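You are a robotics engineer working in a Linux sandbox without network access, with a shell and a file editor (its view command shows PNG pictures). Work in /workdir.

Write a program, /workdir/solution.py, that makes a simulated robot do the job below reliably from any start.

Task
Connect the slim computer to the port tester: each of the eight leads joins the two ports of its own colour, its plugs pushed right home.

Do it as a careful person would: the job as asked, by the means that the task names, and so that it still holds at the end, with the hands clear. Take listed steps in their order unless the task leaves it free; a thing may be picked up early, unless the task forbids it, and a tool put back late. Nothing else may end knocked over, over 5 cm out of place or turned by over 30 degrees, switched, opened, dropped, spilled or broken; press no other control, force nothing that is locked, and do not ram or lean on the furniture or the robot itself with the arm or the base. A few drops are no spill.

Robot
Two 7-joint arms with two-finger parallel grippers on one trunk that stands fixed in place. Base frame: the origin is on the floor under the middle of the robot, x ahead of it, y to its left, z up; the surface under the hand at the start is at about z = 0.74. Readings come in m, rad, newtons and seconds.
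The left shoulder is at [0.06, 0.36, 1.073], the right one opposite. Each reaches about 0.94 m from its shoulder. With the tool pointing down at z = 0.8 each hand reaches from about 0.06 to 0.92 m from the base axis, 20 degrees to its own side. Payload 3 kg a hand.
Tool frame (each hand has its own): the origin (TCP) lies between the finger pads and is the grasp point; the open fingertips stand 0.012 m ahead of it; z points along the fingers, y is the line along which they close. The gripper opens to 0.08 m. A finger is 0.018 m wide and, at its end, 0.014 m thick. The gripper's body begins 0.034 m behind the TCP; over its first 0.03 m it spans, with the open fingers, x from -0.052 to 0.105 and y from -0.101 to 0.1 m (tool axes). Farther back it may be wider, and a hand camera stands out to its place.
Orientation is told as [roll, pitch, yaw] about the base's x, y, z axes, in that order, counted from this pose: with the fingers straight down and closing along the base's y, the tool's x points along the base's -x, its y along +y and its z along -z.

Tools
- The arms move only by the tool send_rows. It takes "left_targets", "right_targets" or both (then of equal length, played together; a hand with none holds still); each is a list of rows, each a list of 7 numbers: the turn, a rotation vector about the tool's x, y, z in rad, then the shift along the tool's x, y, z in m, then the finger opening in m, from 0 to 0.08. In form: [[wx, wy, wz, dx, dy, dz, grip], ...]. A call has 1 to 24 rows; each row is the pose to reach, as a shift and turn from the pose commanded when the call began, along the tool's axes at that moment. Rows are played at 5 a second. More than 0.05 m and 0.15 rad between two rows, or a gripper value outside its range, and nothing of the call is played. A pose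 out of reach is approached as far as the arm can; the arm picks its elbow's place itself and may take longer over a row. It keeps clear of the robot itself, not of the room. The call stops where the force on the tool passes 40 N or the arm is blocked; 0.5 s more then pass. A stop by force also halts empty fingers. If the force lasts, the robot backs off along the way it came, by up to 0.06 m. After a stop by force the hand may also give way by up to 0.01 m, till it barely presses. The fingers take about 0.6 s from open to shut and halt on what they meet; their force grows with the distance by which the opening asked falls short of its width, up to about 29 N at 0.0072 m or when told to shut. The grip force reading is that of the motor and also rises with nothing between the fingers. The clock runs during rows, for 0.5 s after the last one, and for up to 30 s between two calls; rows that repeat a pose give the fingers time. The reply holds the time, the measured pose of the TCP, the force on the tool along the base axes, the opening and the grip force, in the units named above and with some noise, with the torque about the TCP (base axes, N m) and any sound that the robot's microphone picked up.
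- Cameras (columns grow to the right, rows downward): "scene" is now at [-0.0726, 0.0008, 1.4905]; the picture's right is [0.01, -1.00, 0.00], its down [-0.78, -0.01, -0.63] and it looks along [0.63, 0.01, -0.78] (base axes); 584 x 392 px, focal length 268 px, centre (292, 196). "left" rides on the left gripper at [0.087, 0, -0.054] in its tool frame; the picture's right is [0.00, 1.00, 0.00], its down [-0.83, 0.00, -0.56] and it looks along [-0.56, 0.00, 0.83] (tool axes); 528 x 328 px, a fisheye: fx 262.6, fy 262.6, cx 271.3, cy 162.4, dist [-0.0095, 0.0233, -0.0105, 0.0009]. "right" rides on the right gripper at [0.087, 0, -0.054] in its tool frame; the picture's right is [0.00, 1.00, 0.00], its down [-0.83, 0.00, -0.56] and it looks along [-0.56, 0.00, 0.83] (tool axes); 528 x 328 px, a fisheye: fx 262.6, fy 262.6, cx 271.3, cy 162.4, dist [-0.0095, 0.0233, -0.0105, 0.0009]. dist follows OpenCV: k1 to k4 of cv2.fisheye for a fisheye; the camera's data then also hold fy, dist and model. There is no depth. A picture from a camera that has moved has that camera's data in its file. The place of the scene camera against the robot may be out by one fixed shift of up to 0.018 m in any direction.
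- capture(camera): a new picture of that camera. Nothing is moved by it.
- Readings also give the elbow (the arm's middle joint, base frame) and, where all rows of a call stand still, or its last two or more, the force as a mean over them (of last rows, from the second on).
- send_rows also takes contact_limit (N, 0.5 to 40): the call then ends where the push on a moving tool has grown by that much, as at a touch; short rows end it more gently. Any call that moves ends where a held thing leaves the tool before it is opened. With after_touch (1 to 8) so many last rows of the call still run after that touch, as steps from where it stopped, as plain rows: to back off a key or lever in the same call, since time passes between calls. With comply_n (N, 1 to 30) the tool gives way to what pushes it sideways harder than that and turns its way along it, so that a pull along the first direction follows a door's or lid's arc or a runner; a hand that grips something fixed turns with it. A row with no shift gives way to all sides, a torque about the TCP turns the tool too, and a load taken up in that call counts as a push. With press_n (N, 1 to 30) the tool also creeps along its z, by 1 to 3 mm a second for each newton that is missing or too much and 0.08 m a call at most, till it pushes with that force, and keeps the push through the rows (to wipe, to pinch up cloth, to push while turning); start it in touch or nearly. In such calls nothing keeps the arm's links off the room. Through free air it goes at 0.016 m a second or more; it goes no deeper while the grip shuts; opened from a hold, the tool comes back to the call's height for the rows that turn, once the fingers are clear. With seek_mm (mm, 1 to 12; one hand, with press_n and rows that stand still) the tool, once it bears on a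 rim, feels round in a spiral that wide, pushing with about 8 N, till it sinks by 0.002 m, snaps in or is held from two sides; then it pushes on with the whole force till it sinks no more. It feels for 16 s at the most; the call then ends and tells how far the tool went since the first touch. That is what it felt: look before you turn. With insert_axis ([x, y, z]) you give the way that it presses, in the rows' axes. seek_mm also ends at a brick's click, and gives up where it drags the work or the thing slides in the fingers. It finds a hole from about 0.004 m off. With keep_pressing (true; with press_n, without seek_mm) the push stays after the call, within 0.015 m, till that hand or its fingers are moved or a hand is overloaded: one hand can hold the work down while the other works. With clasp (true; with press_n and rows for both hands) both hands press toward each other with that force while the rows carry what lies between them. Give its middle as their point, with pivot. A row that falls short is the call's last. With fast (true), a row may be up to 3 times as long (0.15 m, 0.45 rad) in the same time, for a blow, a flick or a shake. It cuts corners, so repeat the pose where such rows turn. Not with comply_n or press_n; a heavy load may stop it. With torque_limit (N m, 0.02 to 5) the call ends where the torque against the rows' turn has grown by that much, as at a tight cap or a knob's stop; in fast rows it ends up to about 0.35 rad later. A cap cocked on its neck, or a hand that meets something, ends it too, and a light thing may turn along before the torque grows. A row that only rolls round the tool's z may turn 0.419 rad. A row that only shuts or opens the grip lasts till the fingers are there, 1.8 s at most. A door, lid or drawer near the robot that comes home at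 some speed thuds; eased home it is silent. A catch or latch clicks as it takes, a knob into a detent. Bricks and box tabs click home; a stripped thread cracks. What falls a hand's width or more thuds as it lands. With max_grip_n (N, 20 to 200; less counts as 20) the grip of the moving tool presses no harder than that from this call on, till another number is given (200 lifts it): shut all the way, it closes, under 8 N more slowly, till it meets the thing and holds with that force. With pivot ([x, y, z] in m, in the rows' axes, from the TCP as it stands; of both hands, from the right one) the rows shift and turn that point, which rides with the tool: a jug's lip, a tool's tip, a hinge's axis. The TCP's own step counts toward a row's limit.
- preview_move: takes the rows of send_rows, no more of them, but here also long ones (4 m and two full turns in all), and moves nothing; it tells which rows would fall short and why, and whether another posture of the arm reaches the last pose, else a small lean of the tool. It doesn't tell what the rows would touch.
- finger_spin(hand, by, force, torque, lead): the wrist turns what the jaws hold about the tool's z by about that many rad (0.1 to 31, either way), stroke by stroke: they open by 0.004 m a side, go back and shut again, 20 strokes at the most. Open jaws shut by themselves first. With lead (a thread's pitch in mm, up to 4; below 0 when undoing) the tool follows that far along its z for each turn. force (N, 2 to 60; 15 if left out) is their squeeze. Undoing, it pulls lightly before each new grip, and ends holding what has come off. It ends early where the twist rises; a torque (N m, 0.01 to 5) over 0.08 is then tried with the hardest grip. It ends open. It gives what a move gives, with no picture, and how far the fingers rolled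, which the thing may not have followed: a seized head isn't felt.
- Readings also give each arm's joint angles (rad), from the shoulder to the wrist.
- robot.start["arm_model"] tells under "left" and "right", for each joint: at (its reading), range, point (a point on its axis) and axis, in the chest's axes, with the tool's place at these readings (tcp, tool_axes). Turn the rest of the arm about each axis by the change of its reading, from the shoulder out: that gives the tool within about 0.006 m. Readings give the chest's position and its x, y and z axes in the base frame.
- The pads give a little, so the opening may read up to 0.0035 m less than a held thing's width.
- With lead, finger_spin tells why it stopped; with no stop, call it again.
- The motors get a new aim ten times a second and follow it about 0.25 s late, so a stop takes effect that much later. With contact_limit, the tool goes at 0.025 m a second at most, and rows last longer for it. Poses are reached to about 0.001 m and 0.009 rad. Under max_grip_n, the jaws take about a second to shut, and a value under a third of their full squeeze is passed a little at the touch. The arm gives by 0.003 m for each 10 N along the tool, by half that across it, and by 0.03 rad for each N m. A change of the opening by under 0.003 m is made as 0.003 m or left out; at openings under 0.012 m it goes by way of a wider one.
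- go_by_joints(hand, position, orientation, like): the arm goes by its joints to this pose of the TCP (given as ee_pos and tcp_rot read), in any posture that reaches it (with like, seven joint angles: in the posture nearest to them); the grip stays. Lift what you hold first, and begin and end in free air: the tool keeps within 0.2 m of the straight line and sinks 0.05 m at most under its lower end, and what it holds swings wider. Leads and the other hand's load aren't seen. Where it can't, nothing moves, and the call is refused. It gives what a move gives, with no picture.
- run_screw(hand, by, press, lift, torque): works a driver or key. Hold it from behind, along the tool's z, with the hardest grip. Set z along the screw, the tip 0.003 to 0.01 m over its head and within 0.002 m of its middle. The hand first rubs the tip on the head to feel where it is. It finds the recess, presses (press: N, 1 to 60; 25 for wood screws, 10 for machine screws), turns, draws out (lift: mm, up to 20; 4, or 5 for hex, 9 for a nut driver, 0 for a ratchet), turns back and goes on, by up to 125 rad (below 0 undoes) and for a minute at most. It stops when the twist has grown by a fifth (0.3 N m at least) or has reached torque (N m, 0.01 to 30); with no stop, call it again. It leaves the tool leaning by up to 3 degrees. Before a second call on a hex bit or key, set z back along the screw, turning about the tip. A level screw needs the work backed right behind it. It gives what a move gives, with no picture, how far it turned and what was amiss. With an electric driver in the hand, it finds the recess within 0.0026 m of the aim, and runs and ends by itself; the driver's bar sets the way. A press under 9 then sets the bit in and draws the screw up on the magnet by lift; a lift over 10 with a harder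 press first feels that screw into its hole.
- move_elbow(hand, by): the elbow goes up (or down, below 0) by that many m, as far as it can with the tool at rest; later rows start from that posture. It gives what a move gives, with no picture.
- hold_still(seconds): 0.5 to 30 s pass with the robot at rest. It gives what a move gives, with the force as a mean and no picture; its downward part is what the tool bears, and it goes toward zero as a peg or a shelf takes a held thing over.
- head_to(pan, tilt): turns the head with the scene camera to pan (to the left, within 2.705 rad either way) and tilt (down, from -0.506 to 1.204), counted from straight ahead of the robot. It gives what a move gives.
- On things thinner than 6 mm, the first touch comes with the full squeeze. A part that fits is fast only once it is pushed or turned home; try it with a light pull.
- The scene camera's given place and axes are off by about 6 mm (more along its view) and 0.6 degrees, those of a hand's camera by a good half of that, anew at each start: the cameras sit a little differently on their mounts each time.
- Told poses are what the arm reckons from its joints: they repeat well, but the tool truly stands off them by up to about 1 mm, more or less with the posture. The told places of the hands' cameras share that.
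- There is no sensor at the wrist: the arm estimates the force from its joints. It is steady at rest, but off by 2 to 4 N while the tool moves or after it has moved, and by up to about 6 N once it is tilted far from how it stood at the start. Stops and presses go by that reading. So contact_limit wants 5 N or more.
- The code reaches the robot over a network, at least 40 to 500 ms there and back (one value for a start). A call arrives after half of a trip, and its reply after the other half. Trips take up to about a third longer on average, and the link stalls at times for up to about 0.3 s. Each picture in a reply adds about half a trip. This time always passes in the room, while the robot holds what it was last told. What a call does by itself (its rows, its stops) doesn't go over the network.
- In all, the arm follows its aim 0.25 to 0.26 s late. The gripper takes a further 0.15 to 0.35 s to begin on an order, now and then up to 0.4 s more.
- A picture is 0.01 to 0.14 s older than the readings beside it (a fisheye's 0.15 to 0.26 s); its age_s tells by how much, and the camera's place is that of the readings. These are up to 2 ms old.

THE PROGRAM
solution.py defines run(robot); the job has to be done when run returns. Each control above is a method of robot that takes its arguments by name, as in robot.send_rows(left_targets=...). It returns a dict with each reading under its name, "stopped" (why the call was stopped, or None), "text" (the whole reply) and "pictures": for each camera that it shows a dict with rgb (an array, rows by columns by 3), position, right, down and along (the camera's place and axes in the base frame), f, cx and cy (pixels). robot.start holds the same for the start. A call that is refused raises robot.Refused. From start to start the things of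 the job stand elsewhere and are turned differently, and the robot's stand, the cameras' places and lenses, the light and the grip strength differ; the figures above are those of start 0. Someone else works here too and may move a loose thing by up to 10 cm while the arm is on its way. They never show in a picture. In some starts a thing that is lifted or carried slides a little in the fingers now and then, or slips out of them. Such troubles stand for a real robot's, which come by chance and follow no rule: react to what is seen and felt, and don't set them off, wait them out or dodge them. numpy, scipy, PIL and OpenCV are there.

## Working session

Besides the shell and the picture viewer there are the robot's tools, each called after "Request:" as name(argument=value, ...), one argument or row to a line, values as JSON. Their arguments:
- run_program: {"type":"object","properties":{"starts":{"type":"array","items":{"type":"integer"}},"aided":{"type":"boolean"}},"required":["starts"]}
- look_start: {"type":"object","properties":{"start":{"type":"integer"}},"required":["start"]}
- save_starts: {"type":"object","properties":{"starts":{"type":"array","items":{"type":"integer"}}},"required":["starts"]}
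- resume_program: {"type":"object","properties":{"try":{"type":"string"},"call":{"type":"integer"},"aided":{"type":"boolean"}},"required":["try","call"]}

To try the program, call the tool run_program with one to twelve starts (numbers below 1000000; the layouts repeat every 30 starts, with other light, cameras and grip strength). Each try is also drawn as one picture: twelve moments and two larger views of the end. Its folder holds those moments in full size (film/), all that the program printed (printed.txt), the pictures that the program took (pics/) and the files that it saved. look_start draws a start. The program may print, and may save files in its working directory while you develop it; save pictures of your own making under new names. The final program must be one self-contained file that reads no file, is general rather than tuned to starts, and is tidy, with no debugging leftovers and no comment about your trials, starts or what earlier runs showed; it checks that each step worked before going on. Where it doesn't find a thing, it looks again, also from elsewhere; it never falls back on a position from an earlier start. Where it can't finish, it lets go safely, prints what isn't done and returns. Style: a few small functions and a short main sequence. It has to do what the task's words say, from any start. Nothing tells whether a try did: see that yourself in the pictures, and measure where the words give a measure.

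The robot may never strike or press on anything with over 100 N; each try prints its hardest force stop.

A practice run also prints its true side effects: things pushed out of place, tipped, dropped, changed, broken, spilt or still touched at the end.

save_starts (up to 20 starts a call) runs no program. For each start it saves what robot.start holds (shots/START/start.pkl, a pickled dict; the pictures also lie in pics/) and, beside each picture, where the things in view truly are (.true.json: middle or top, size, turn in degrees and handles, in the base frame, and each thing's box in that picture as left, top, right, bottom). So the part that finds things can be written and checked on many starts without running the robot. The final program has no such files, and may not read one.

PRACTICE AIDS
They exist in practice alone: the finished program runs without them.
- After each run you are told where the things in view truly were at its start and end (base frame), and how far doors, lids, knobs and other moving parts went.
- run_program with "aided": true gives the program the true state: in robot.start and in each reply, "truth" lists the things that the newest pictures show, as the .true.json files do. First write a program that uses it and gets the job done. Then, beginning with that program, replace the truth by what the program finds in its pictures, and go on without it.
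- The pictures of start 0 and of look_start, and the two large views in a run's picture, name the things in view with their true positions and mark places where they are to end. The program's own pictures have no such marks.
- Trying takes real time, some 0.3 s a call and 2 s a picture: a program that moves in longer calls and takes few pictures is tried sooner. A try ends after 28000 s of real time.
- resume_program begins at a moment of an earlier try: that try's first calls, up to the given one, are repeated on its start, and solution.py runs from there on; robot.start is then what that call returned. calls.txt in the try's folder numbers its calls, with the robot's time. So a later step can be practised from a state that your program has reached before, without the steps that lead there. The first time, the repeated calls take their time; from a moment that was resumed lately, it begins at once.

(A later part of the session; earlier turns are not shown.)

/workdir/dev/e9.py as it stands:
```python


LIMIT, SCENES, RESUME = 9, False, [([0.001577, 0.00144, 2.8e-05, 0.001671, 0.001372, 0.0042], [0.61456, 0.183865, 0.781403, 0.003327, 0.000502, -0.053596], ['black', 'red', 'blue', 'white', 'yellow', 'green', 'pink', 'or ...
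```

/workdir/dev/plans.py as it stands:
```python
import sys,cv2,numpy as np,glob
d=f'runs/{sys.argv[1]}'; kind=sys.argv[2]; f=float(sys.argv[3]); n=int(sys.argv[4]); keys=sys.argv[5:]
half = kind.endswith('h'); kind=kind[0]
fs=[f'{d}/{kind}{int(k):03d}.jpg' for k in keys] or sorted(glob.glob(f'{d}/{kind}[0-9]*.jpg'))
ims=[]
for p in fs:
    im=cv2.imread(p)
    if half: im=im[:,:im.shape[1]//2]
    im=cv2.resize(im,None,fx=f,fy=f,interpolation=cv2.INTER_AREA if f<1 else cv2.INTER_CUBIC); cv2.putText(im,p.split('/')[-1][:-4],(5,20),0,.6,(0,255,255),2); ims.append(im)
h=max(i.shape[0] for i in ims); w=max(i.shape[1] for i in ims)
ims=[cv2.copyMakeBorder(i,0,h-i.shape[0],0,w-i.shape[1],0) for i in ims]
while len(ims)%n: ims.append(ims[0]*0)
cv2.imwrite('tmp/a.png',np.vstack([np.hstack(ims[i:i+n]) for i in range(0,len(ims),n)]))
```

View /workdir/tmp/a.png

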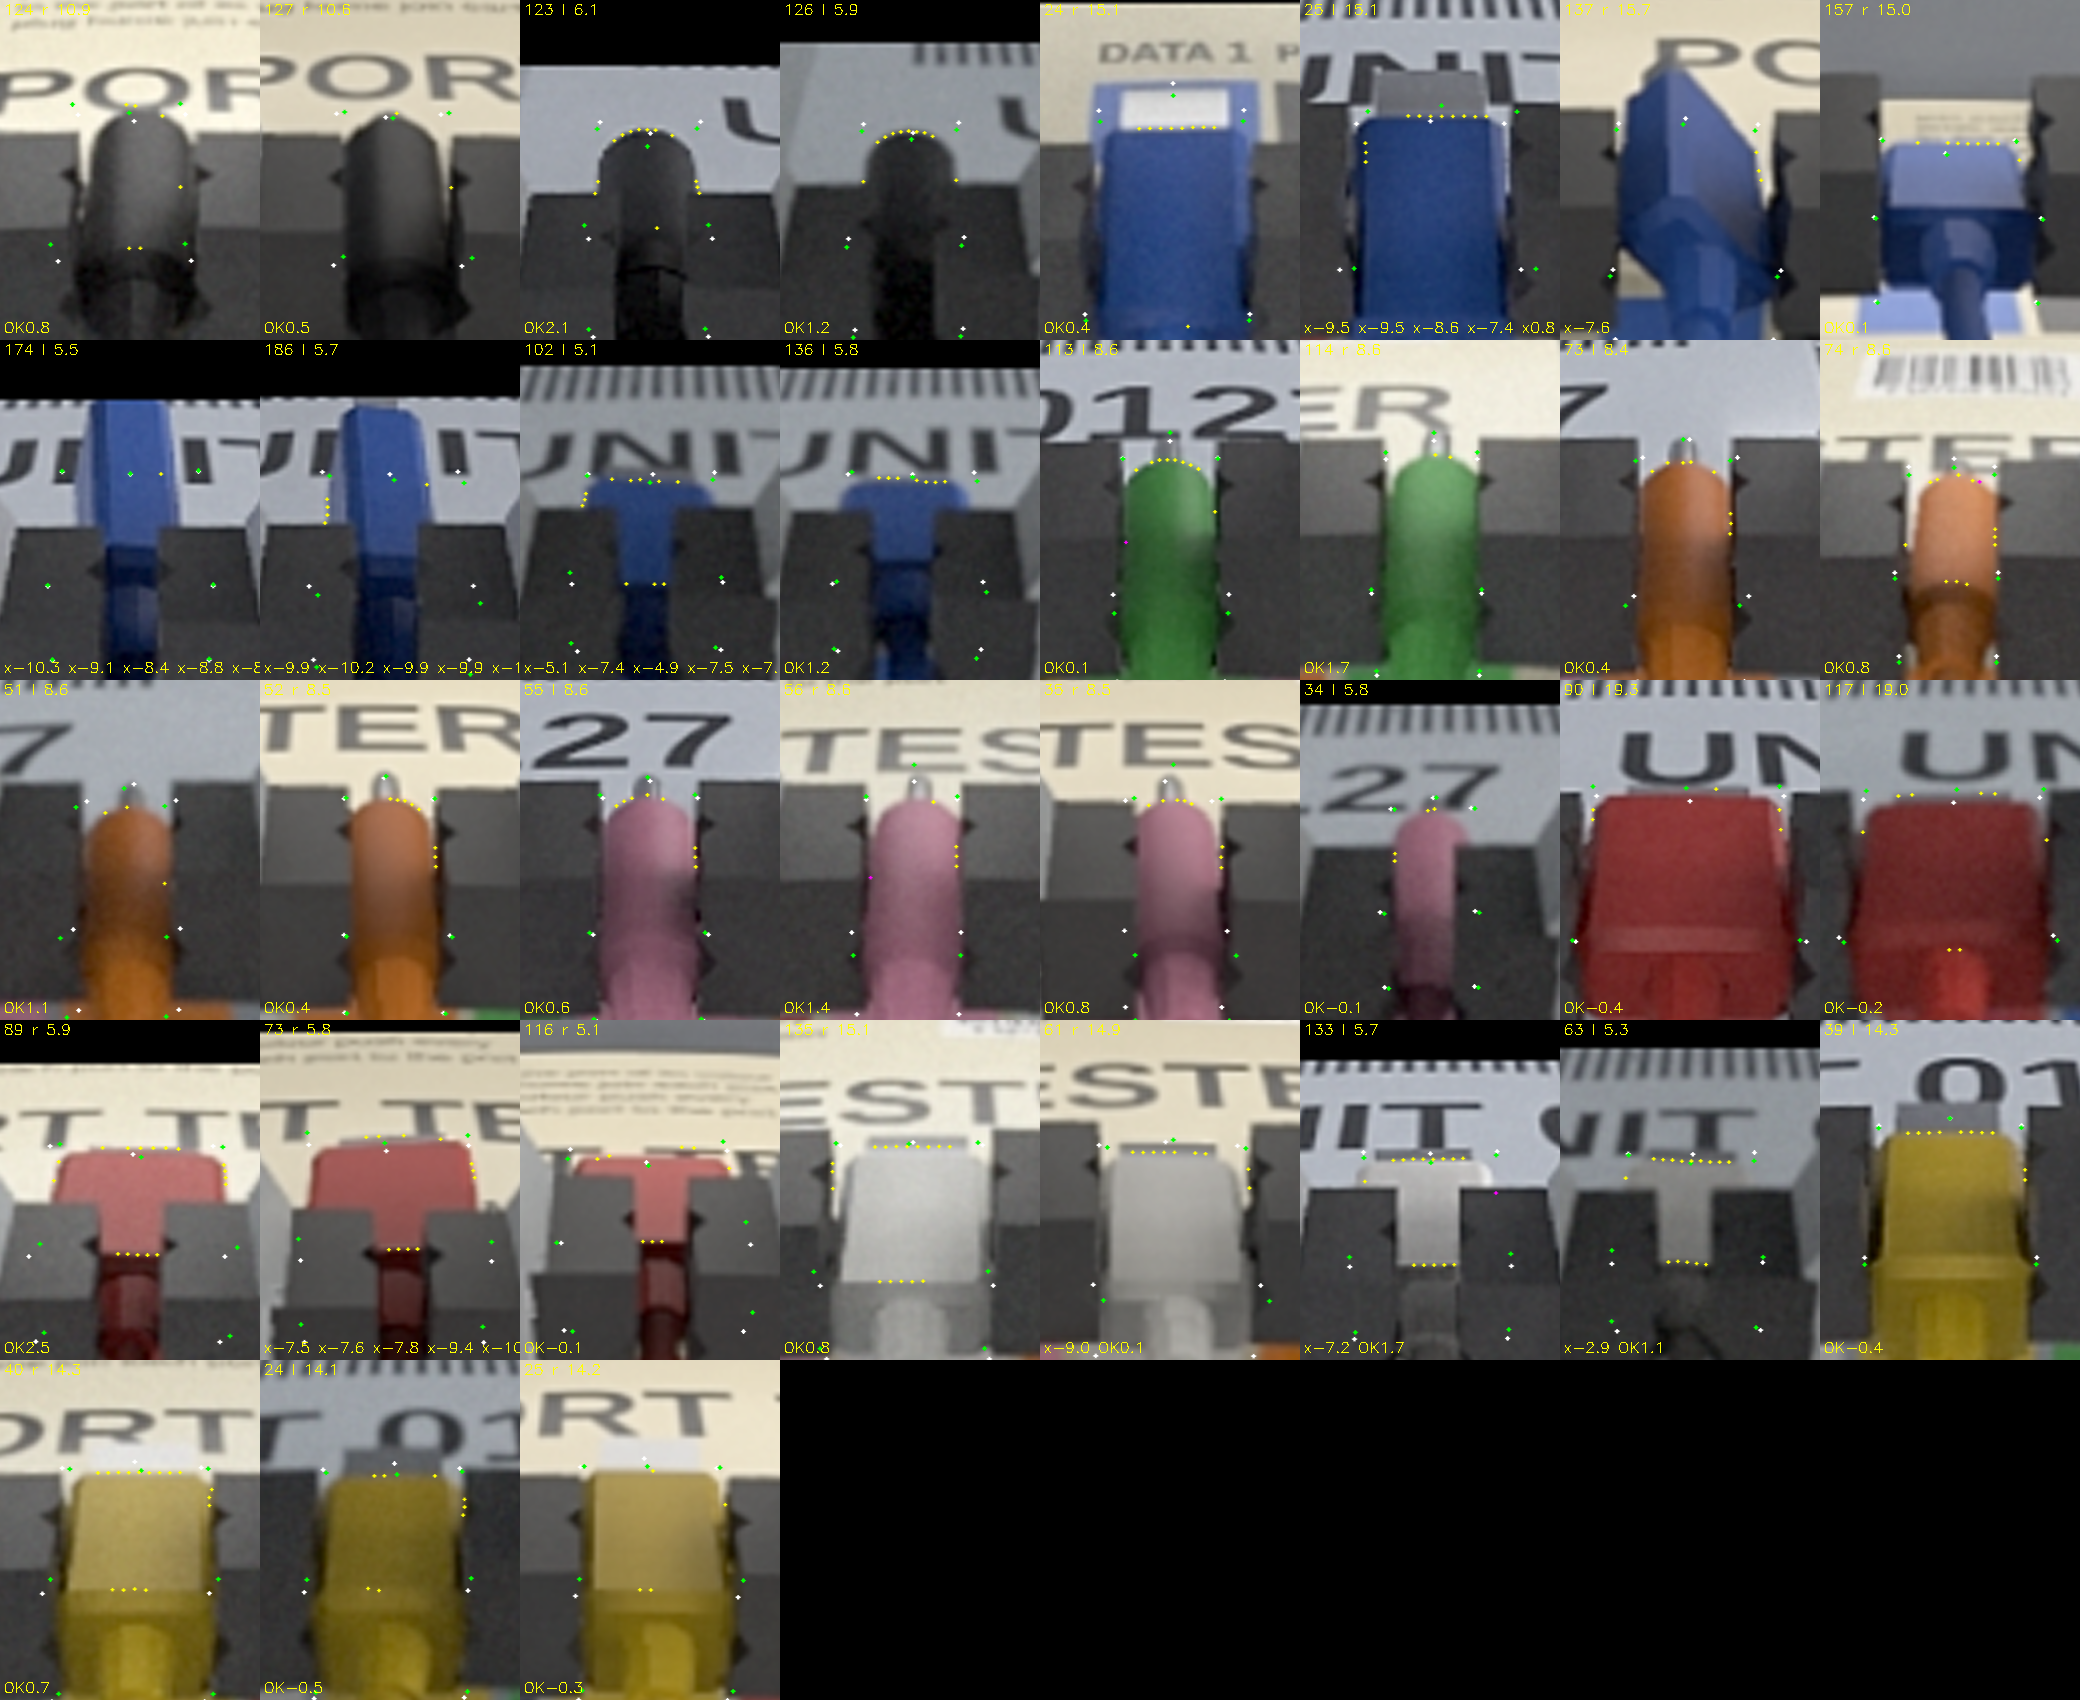

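```bash
cd /workdir; grep -l seek_mm dev/*.py runs/*/solution.py old/*/* 2>/dev/null; awk -F'[][ ]' '($2>=277 && $2<=430) || ($2>=484 && $2<=555)' runs/024_start96/log.txt | grep  "push\|took\|reply" | cut -c1-130;  python3 dev/plans.py 024_start96 sh 0.6 4
```

```text
dev/e3.py
runs/011_start37/solution.py
runs/012_start67/solution.py
[288 t=443 p61] took left white 0.0053 [ 0.0391 -0.0096 -0.     -0.002 ] [ 0.5 -0.9  1.3]
[294 t=452 p62]    push -11.0 [-11.3  -0.2  -0.5] [-0.6  0.4 -0. ] 0.0149 0
[295 t=453 p62]    push -9.0 [-9.3  0.4 -0.6] [-0.7  0.8 -1.4] 0.0149 0
[296 t=454 p62]    push -7.0 [-9.1  0.3 -0.6] [-6.2  1.   0.2] 0.0149 0
[297 t=455 p62]    push -5.0 [-9.1  0.3 -0.5] [-11.3   1.3   0.6] 0.0149 0
[298 t=456 p62]    push -3.0 [-9.   0.4 -0.4] [-18.3  -0.4   2.8] 0.0149 0
[299 t=457 p62] pushed right white (0, 0) -9.0 
[302 t=460 p63]    push -11.0 [-11.3  -0.1   0. ] [ 1.   0.  -1.1] 0.0149 0
[303 t=461 p63]    push -9.0 [-9.3  0.7  0. ] [0.1 1.5 0.5] 0.0149 0
[304 t=462 p63]    push -7.0 [-8.2  0.2  0.1] [-1.5  0.3 -0. ] 0.0149 0
[305 t=463 p63]    push -5.0 [-6.9  0.   0.1] [-5.3  0.9 -0. ] 0.0149 0
[306 t=464 p63]    push -3.0 [-5.7 -0.   0.4] [-7.8 -0.8 -0.7] 0.0149 0
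[307 t=465 p63]    push -1.0 [-4.9 -0.1  0.4] [-10.9  -1.   -0.6] 0.0149 0
[308 t=466 p63]    push 1.0 [-3.9  0.1  0.5] [-15.8  -0.3   1.1] 0.0149 0
[309 t=469 p63]    reply: heard: snap
[310 t=470 p63]    push 2.1 [-1.1  0.2  0.4] [-7.7 -0.1 -1.8] 0.0149 1
[311 t=471 p63]    push 4.1 [ 0.1 -0.1  0.3] [-11.3   0.5   1.2] 0.0149 1
[312 t=472 p63] pushed right white (0, 0.0015) 0.1 heard: snap
[320 t=485 p64]    push -11.0 [-11.1  -0.6  -0.3] [-0.4 -0.2 -0.3] 0.0051 0
[321 t=486 p64]    push -9.0 [-8.8  0.2  0.7] [-1.  -0.8 -0.6] 0.0051 0
[322 t=487 p64]    push -7.0 [-7.2  0.4  0.8] [-3.  -1.6  0.1] 0.0051 0
[323 t=488 p64]    push -5.0 [-6.1  0.2  0.7] [-4.9 -0.7  0.1] 0.0051 0
[324 t=490 p64]    push -3.0 [-5.5 -0.1  0.8] [-8.5 -1.2  0.9] 0.005 0
[325 t=491 p64]    push -1.0 [-5.4 -0.3  0.7] [-12.7  -0.3   0.6] 0.005 0
[326 t=492 p64]    push 1.0 [-5.3 -0.3  0.3] [-18.4   0.4   1.8] 0.005 0
[328 t=495 p64]    push 1.7 [-5.  -0.5 -1.1] [-19.3   0.2   0.3] 0.005 1
[330 t=499 p64]    push 2.1 [-2.9 -0.6  0.3] [-14.   -1.    0.2] 0.005 2
[331 t=500 p64] pushed left white (0, 0) -2.9 
[333 t=502 p65]    push -11.0 [-10.6   0.4  -0.5] [-0.1 -0.5  0.1] 0.0051 0
[334 t=503 p65]    push -9.0 [-8.7 -0.2 -0.1] [-1.1 -0.8  1.1] 0.0051 0
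[335 t=504 p65]    push -7.0 [-7.   0.3  0.7] [-2.9 -1.3  0.2] 0.0051 0
[336 t=505 p65]    push -5.0 [-6.2 -0.   0.6] [-5.4 -1.2  0.6] 0.005 0
[337 t=506 p65]    push -3.0 [-5.  -0.2  0.7] [-9.  -0.3  1.4] 0.005 0
[338 t=507 p65]    push -1.0 [-4.5 -0.4  0.7] [-10.9  -0.8   0.6] 0.005 0
[339 t=508 p65]    push 1.0 [-3.5 -0.6  0.5] [-14.9   0.1   1.6] 0.005 0
[340 t=509 p65]    push 2.9 [-2.9 -0.9  0.2] [-16.   -0.3   0.4] 0.005 0
[341 t=510 p65]    reply: heard: snap
[341 t=510 p65]    push 4.3 [ 1.  -0.8  0.6] [-10.1  -1.3  -0.5] 0.005 0
[342 t=511 p65]    push 6.3 [ 1.1 -0.9  0.3] [-15.    0.4   1.5] 0.005 0
[343 t=512 p65] pushed left white (0, 0.0015) 1.1 heard: snap
[363 t=548 p71] took right red 0.0058 [ 0.039  -0.0073 -0.003  -0.005 ] [ 0.5  0.9 -1.4]
[372 t=564 p73] took left red 0.019 [ 0.0228 -0.0088  0.002   0.004 ] [ 0.5 -0.6  0.8]
[378 t=573 p74]    push -11.0 [-11.1   0.1   0.2] [-1.   0.1 -0.7] 0.005 0
[379 t=574 p74]    push -9.0 [-9.6 -0.   0.7] [-2.6  0.2 -0.6] 0.005 0
[380 t=575 p74]    push -7.0 [-8.5  0.2  0.6] [-4.5 -0.4 -0.2] 0.005 0
[381 t=576 p74]    push -5.0 [-7.8  0.5  0.4] [-6.8  1.3  0.9] 0.005 0
[382 t=577 p74]    push -3.0 [-7.7  0.4  0.4] [-11.9   1.    1. ] 0.005 0
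[383 t=578 p74]    push -1.0 [-7.5  0.3 -0.6] [-18.5  -1.1   1.2] 0.005 0
[384 t=579 p74] pushed right red (0, 0) -7.5 
[386 t=581 p75]    push -11.0 [-10.7   0.2   0.3] [ 0.3  0.8 -1.2] 0.005 0
[387 t=582 p75]    push -9.0 [-9.7 -0.1  0.1] [-1.2  1.2  0.4] 0.005 0
[388 t=583 p75]    push -7.0 [-8.5  0.1  0.2] [-3.1  2.7  0.8] 0.005 0
[389 t=584 p75]    push -5.0 [-7.6  0.3  0.2] [-8.1  0.8  0.2] 0.005 0
[390 t=585 p75]    push -3.0 [-7.6  0.5  0.1] [-12.5   0.4   1. ] 0.005 0
[391 t=586 p75] pushed right red (0, 0.0015) -7.6 
[393 t=587 p76]    push -11.0 [-10.9  -0.    0.3] [1.4 0.7 0.7] 0.0051 0
[394 t=588 p76]    push -9.0 [-9.5  0.2  0.7] [-1.5 -0.  -0.3] 0.0051 0
[395 t=590 p76]    push -7.0 [-8.2  0.3  0.5] [-3.2  0.3 -0.7] 0.005 0
[396 t=591 p76]    push -5.0 [-8.   0.3  0.2] [-9.2  0.2  0.1] 0.005 0
[397 t=592 p76]    push -3.0 [-7.8  0.3 -0.1] [-14.5  -1.2   0.2] 0.005 0
[398 t=593 p76] pushed right red (0, -0.0015) -7.8 
[400 t=594 p77]    push -11.0 [-10.7   0.3   0.8] [ 0.6  0.5 -0.7] 0.005 0
[401 t=595 p77]    push -9.0 [-9.7  0.1  0.5] [-1.9  0.7  0.2] 0.005 0
[402 t=596 p77]    push -7.0 [-9.6  0.7 -0.5] [-8.   1.1 -0.5] 0.0051 0
[403 t=598 p77]    push -5.0 [-9.4  0.9 -0.5] [-13.6   1.1  -0.6] 0.0051 0
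[404 t=599 p77] pushed right red (0.0015, 0) -9.4 
[407 t=601 p78]    push -11.0 [-10.8  -0.3   0.4] [ 0.4  1.1 -0. ] 0.0051 0
[408 t=602 p78]    push -9.0 [-10.3  -0.4   0.4] [-2.2  1.8  0.3] 0.0051 0
[409 t=603 p78]    push -7.0 [-10.1  -0.2  -0.9] [-8.6 -0.2 -0.3] 0.005 0
[410 t=604 p78]    push -5.0 [-10.   -0.3  -1.4] [-12.9  -1.   -1.1] 0.005 0
[411 t=605 p78] pushed right red (-0.0015, 0) -10.0 
[415 t=614 p79]    reply: stopped in row 4 (right hand): the force on the tool changed by as much as was asked; the commanded pose
[421 t=629 p79]    reply: stopped in row 4 (left hand): the force on the tool changed by as much as was asked; the commanded pose 
[493 t=758 p102] took right blue 0.015 [ 0.0233 -0.009   0.002  -0.002 ] [0.2 1.  0.2]
[499 t=768 p103]    push -11.0 [-10.8  -0.2   0.1] [-0.5 -0.1  0.2] 0.0051 0
[500 t=770 p103]    push -9.0 [-8.8  0.2  0.1] [-0.3 -0.7  0.7] 0.0051 0
[501 t=771 p103]    push -7.0 [-7.1 -0.4  0.2] [-1.9 -0.4  0.6] 0.0051 0
[502 t=772 p103]    push -5.0 [-6.3 -0.2  0.4] [-4.3 -1.7 -0.4] 0.0051 0
[503 t=773 p103]    push -3.0 [-5.5 -0.5  0.5] [-8.3 -1.2  0.2] 0.0051 0
[504 t=774 p103]    push -1.0 [-5.5 -0.7  0.4] [-15.4  -0.1   2. ] 0.0051 0
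[505 t=775 p103]    push 0.8 [-5.4 -0.7  0.4] [-17.3   0.1   1.2] 0.0051 0
[507 t=779 p103]    push 2.0 [-5.3 -0.8 -0.7] [-19.5  -1.    0.3] 0.0051 1
[509 t=783 p103]    push 2.3 [-5.1 -0.6 -1.1] [-19.2   0.6   1.2] 0.0051 2
[510 t=784 p103] pushed left blue (0, 0) -5.1 
[512 t=785 p104]    push -11.0 [-10.5  -0.2   0.6] [-0.3  0.  -0. ] 0.0051 0
[513 t=786 p104]    push -9.0 [-8.5 -0.4  0.2] [-0.6  0.8  0.4] 0.0051 0
[514 t=787 p104]    push -7.0 [-7.5 -0.1  0.1] [-3.3  1.1  0.3] 0.0051 0
[515 t=788 p104]    push -5.0 [-7.5 -0.2  0. ] [-8.3  1.3  0.7] 0.0051 0
[516 t=789 p104]    push -3.0 [-7.4 -0.4 -0.3] [-12.2   2.8  -0.1] 0.0051 0
[517 t=790 p104] pushed left blue (0, 0.0015) -7.4 
[519 t=792 p105]    push -11.0 [-10.7   0.3   0.2] [ 0.5 -1.   0.6] 0.0051 0
[520 t=793 p105]    push -9.0 [-8.9 -0.3  0. ] [-0.1 -0.3  0.5] 0.0051 0
[521 t=794 p105]    push -7.0 [-6.9 -0.   1.2] [-2.1  0.  -0.2] 0.0051 0
[522 t=795 p105]    push -5.0 [-5.6 -0.2  0.9] [-5.1  0.3  0.4] 0.0051 0
[523 t=796 p105]    push -3.0 [-5.1 -0.4  0.7] [-9.8  1.4  1.5] 0.0051 0
[524 t=797 p105]    push -1.0 [-5.1 -0.6  0.8] [-15.6   1.8   1.4] 0.0051 0
[525 t=798 p105]    push 0.4 [-5.1 -0.6  0.8] [-17.3   2.    0.8] 0.0051 0
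[527 t=802 p105]    push 1.2 [-5.1 -0.5 -0.8] [-19.    2.1   0.6] 0.0051 1
[529 t=806 p105]    push 1.4 [-4.9 -0.5 -0.6] [-19.1   0.9   0.5] 0.0051 2
[530 t=807 p105] pushed left blue (0, -0.0015) -4.9 
[532 t=808 p106]    push -11.0 [-10.4  -0.1   0.2] [ 0.  -1.2  1.5] 0.0051 0
[533 t=810 p106]    push -9.0 [-8.8 -0.6  0.3] [-0.3 -1.3  0.3] 0.0051 0
[534 t=811 p106]    push -7.0 [-7.8  0.5  0.1] [-2.4 -1.5  0.3] 0.0051 0
[535 t=812 p106]    push -5.0 [-7.5 -0.4  0.2] [-8.3  0.2  0.1] 0.0051 0
[536 t=813 p106]    push -3.0 [-7.5 -0.8 -0.2] [-11.6   0.4   0.7] 0.0051 0
[537 t=814 p106] pushed left blue (0.0015, 0) -7.5 
[539 t=815 p107]    push -11.0 [-10.4  -0.4   0. ] [ 0.4 -0.6  0.3] 0.0051 0
[540 t=816 p107]    push -9.0 [-8.7  0.1  0.1] [-0.1 -0.6 -0.1] 0.0051 0
[541 t=817 p107]    push -7.0 [-7.7 -0.5  0.6] [-3.1 -0.   1. ] 0.0051 0
[542 t=818 p107]    push -5.0 [-7.5 -0.3  0.1] [-9.   1.3  2. ] 0.0051 0
[543 t=820 p107]    push -3.0 [-7.4 -0.3  0.2] [-14.    2.6   1.1] 0.0051 0
[544 t=821 p107] pushed left blue (-0.0015, 0) -7.4 
```

View /workdir/tmp/a.png

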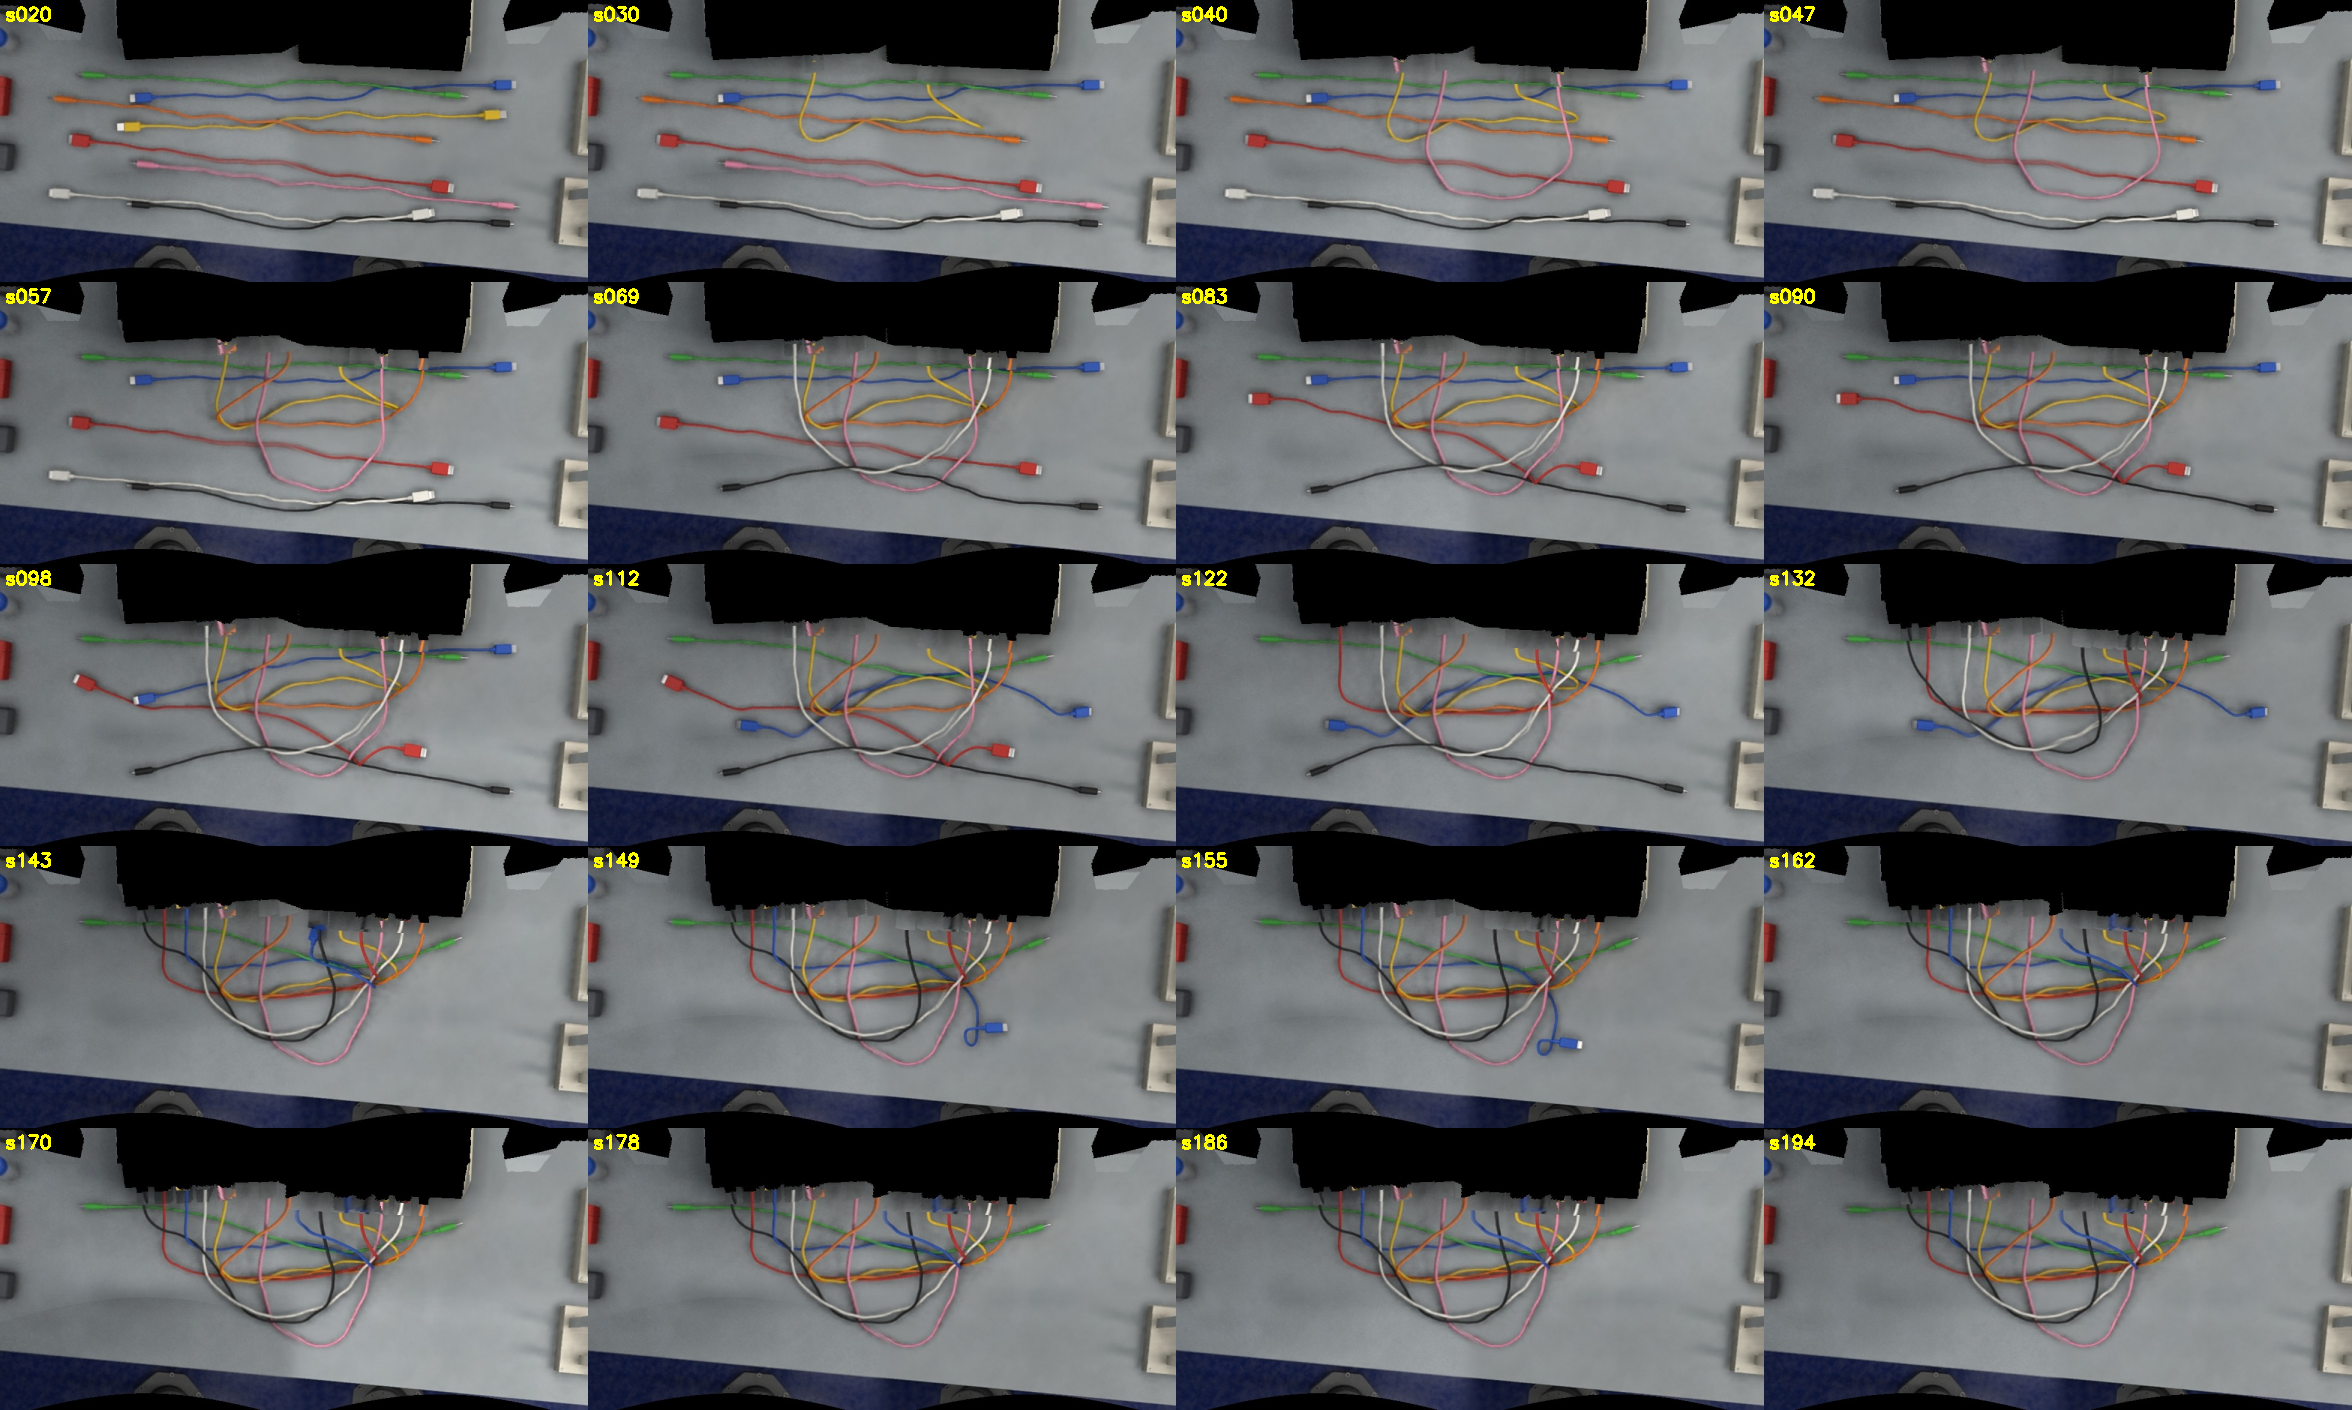

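```bash
cd /workdir; ls; ls dev; wc -l dev/p[0-9]_*.py; cat dev/mk.sh dev/e7.py dev/res.sh dev/xres.sh
```

```text
__pycache__
dev
old
pics
runs
shots
solution.py
start0
tmp
arm.py
base.py
dbg.py
e1.py
e2.py
e3.py
e4.py
e5.py
e6.py
e7.py
e8.py
e9.py
ecommon.py
ed.py
exp.py
hov.py
jobs.py
lg.sh
mk.sh
motion.py
off.py
p1_core.py
p2_box.py
p3_plug.py
p4_hand.py
p5_look.py
p6_ways.py
p7_handle.py
p8_main.py
plans.py
res.sh
sheet.py
t_box.py
t_cal.py
t_edge.py
t_fit.py
t_held.py
t_home.py
t_hue.py
t_lay.py
t_plan.py
t_plugs.py
t_spot.py
t_study.py
t_top.py
v0.py
x1.py
xres.sh
zoom.py
  178 dev/p1_core.py
  115 dev/p2_box.py
  175 dev/p3_plug.py
  174 dev/p4_hand.py
   72 dev/p5_look.py
  112 dev/p6_ways.py
  152 dev/p7_handle.py
  122 dev/p8_main.py
 1100 total
#!/bin/bash
cd /workdir
out=""
for f in dev/p[0-9]_*.py; do [ -n "$out" ] && out+=$'\n\n\n'; out+="$(cat $f)"; done
echo "$out" > tmp/lib.py
cp tmp/lib.py solution.py
[ -n "$1" ] && cat dev/$1.py >> solution.py
cat dev/dbg.py >> solution.py
python3 -m py_compile solution.py


LIMIT, SCENES, RESUME = 20, False, None
#!/bin/bash
# res.sh RUN CALL LIMIT : build for resuming at a checkpoint
cd /workdir
R=$(grep "CHECKPOINT $2 " runs/$1/log.txt | sed "s/.*CHECKPOINT $2 //")
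[ -z "$R" ] && { echo no such checkpoint; exit 1; }
printf "\n\nLIMIT, SCENES, RESUME = $3, False, %s\n" "$R" > dev/e9.py
dev/mk.sh e9
#!/bin/bash
# xres.sh RUN CALL XFILE : experiment from a checkpoint
cd /workdir
R=$(grep "CHECKPOINT $2 " runs/$1/log.txt | sed "s/.*CHECKPOINT $2 //")
printf "\n\nLIMIT, SCENES, RESUME = 1, False, %s\n" "$R" > dev/e9.py
cat dev/$3.py >> dev/e9.py
dev/mk.sh e9
```

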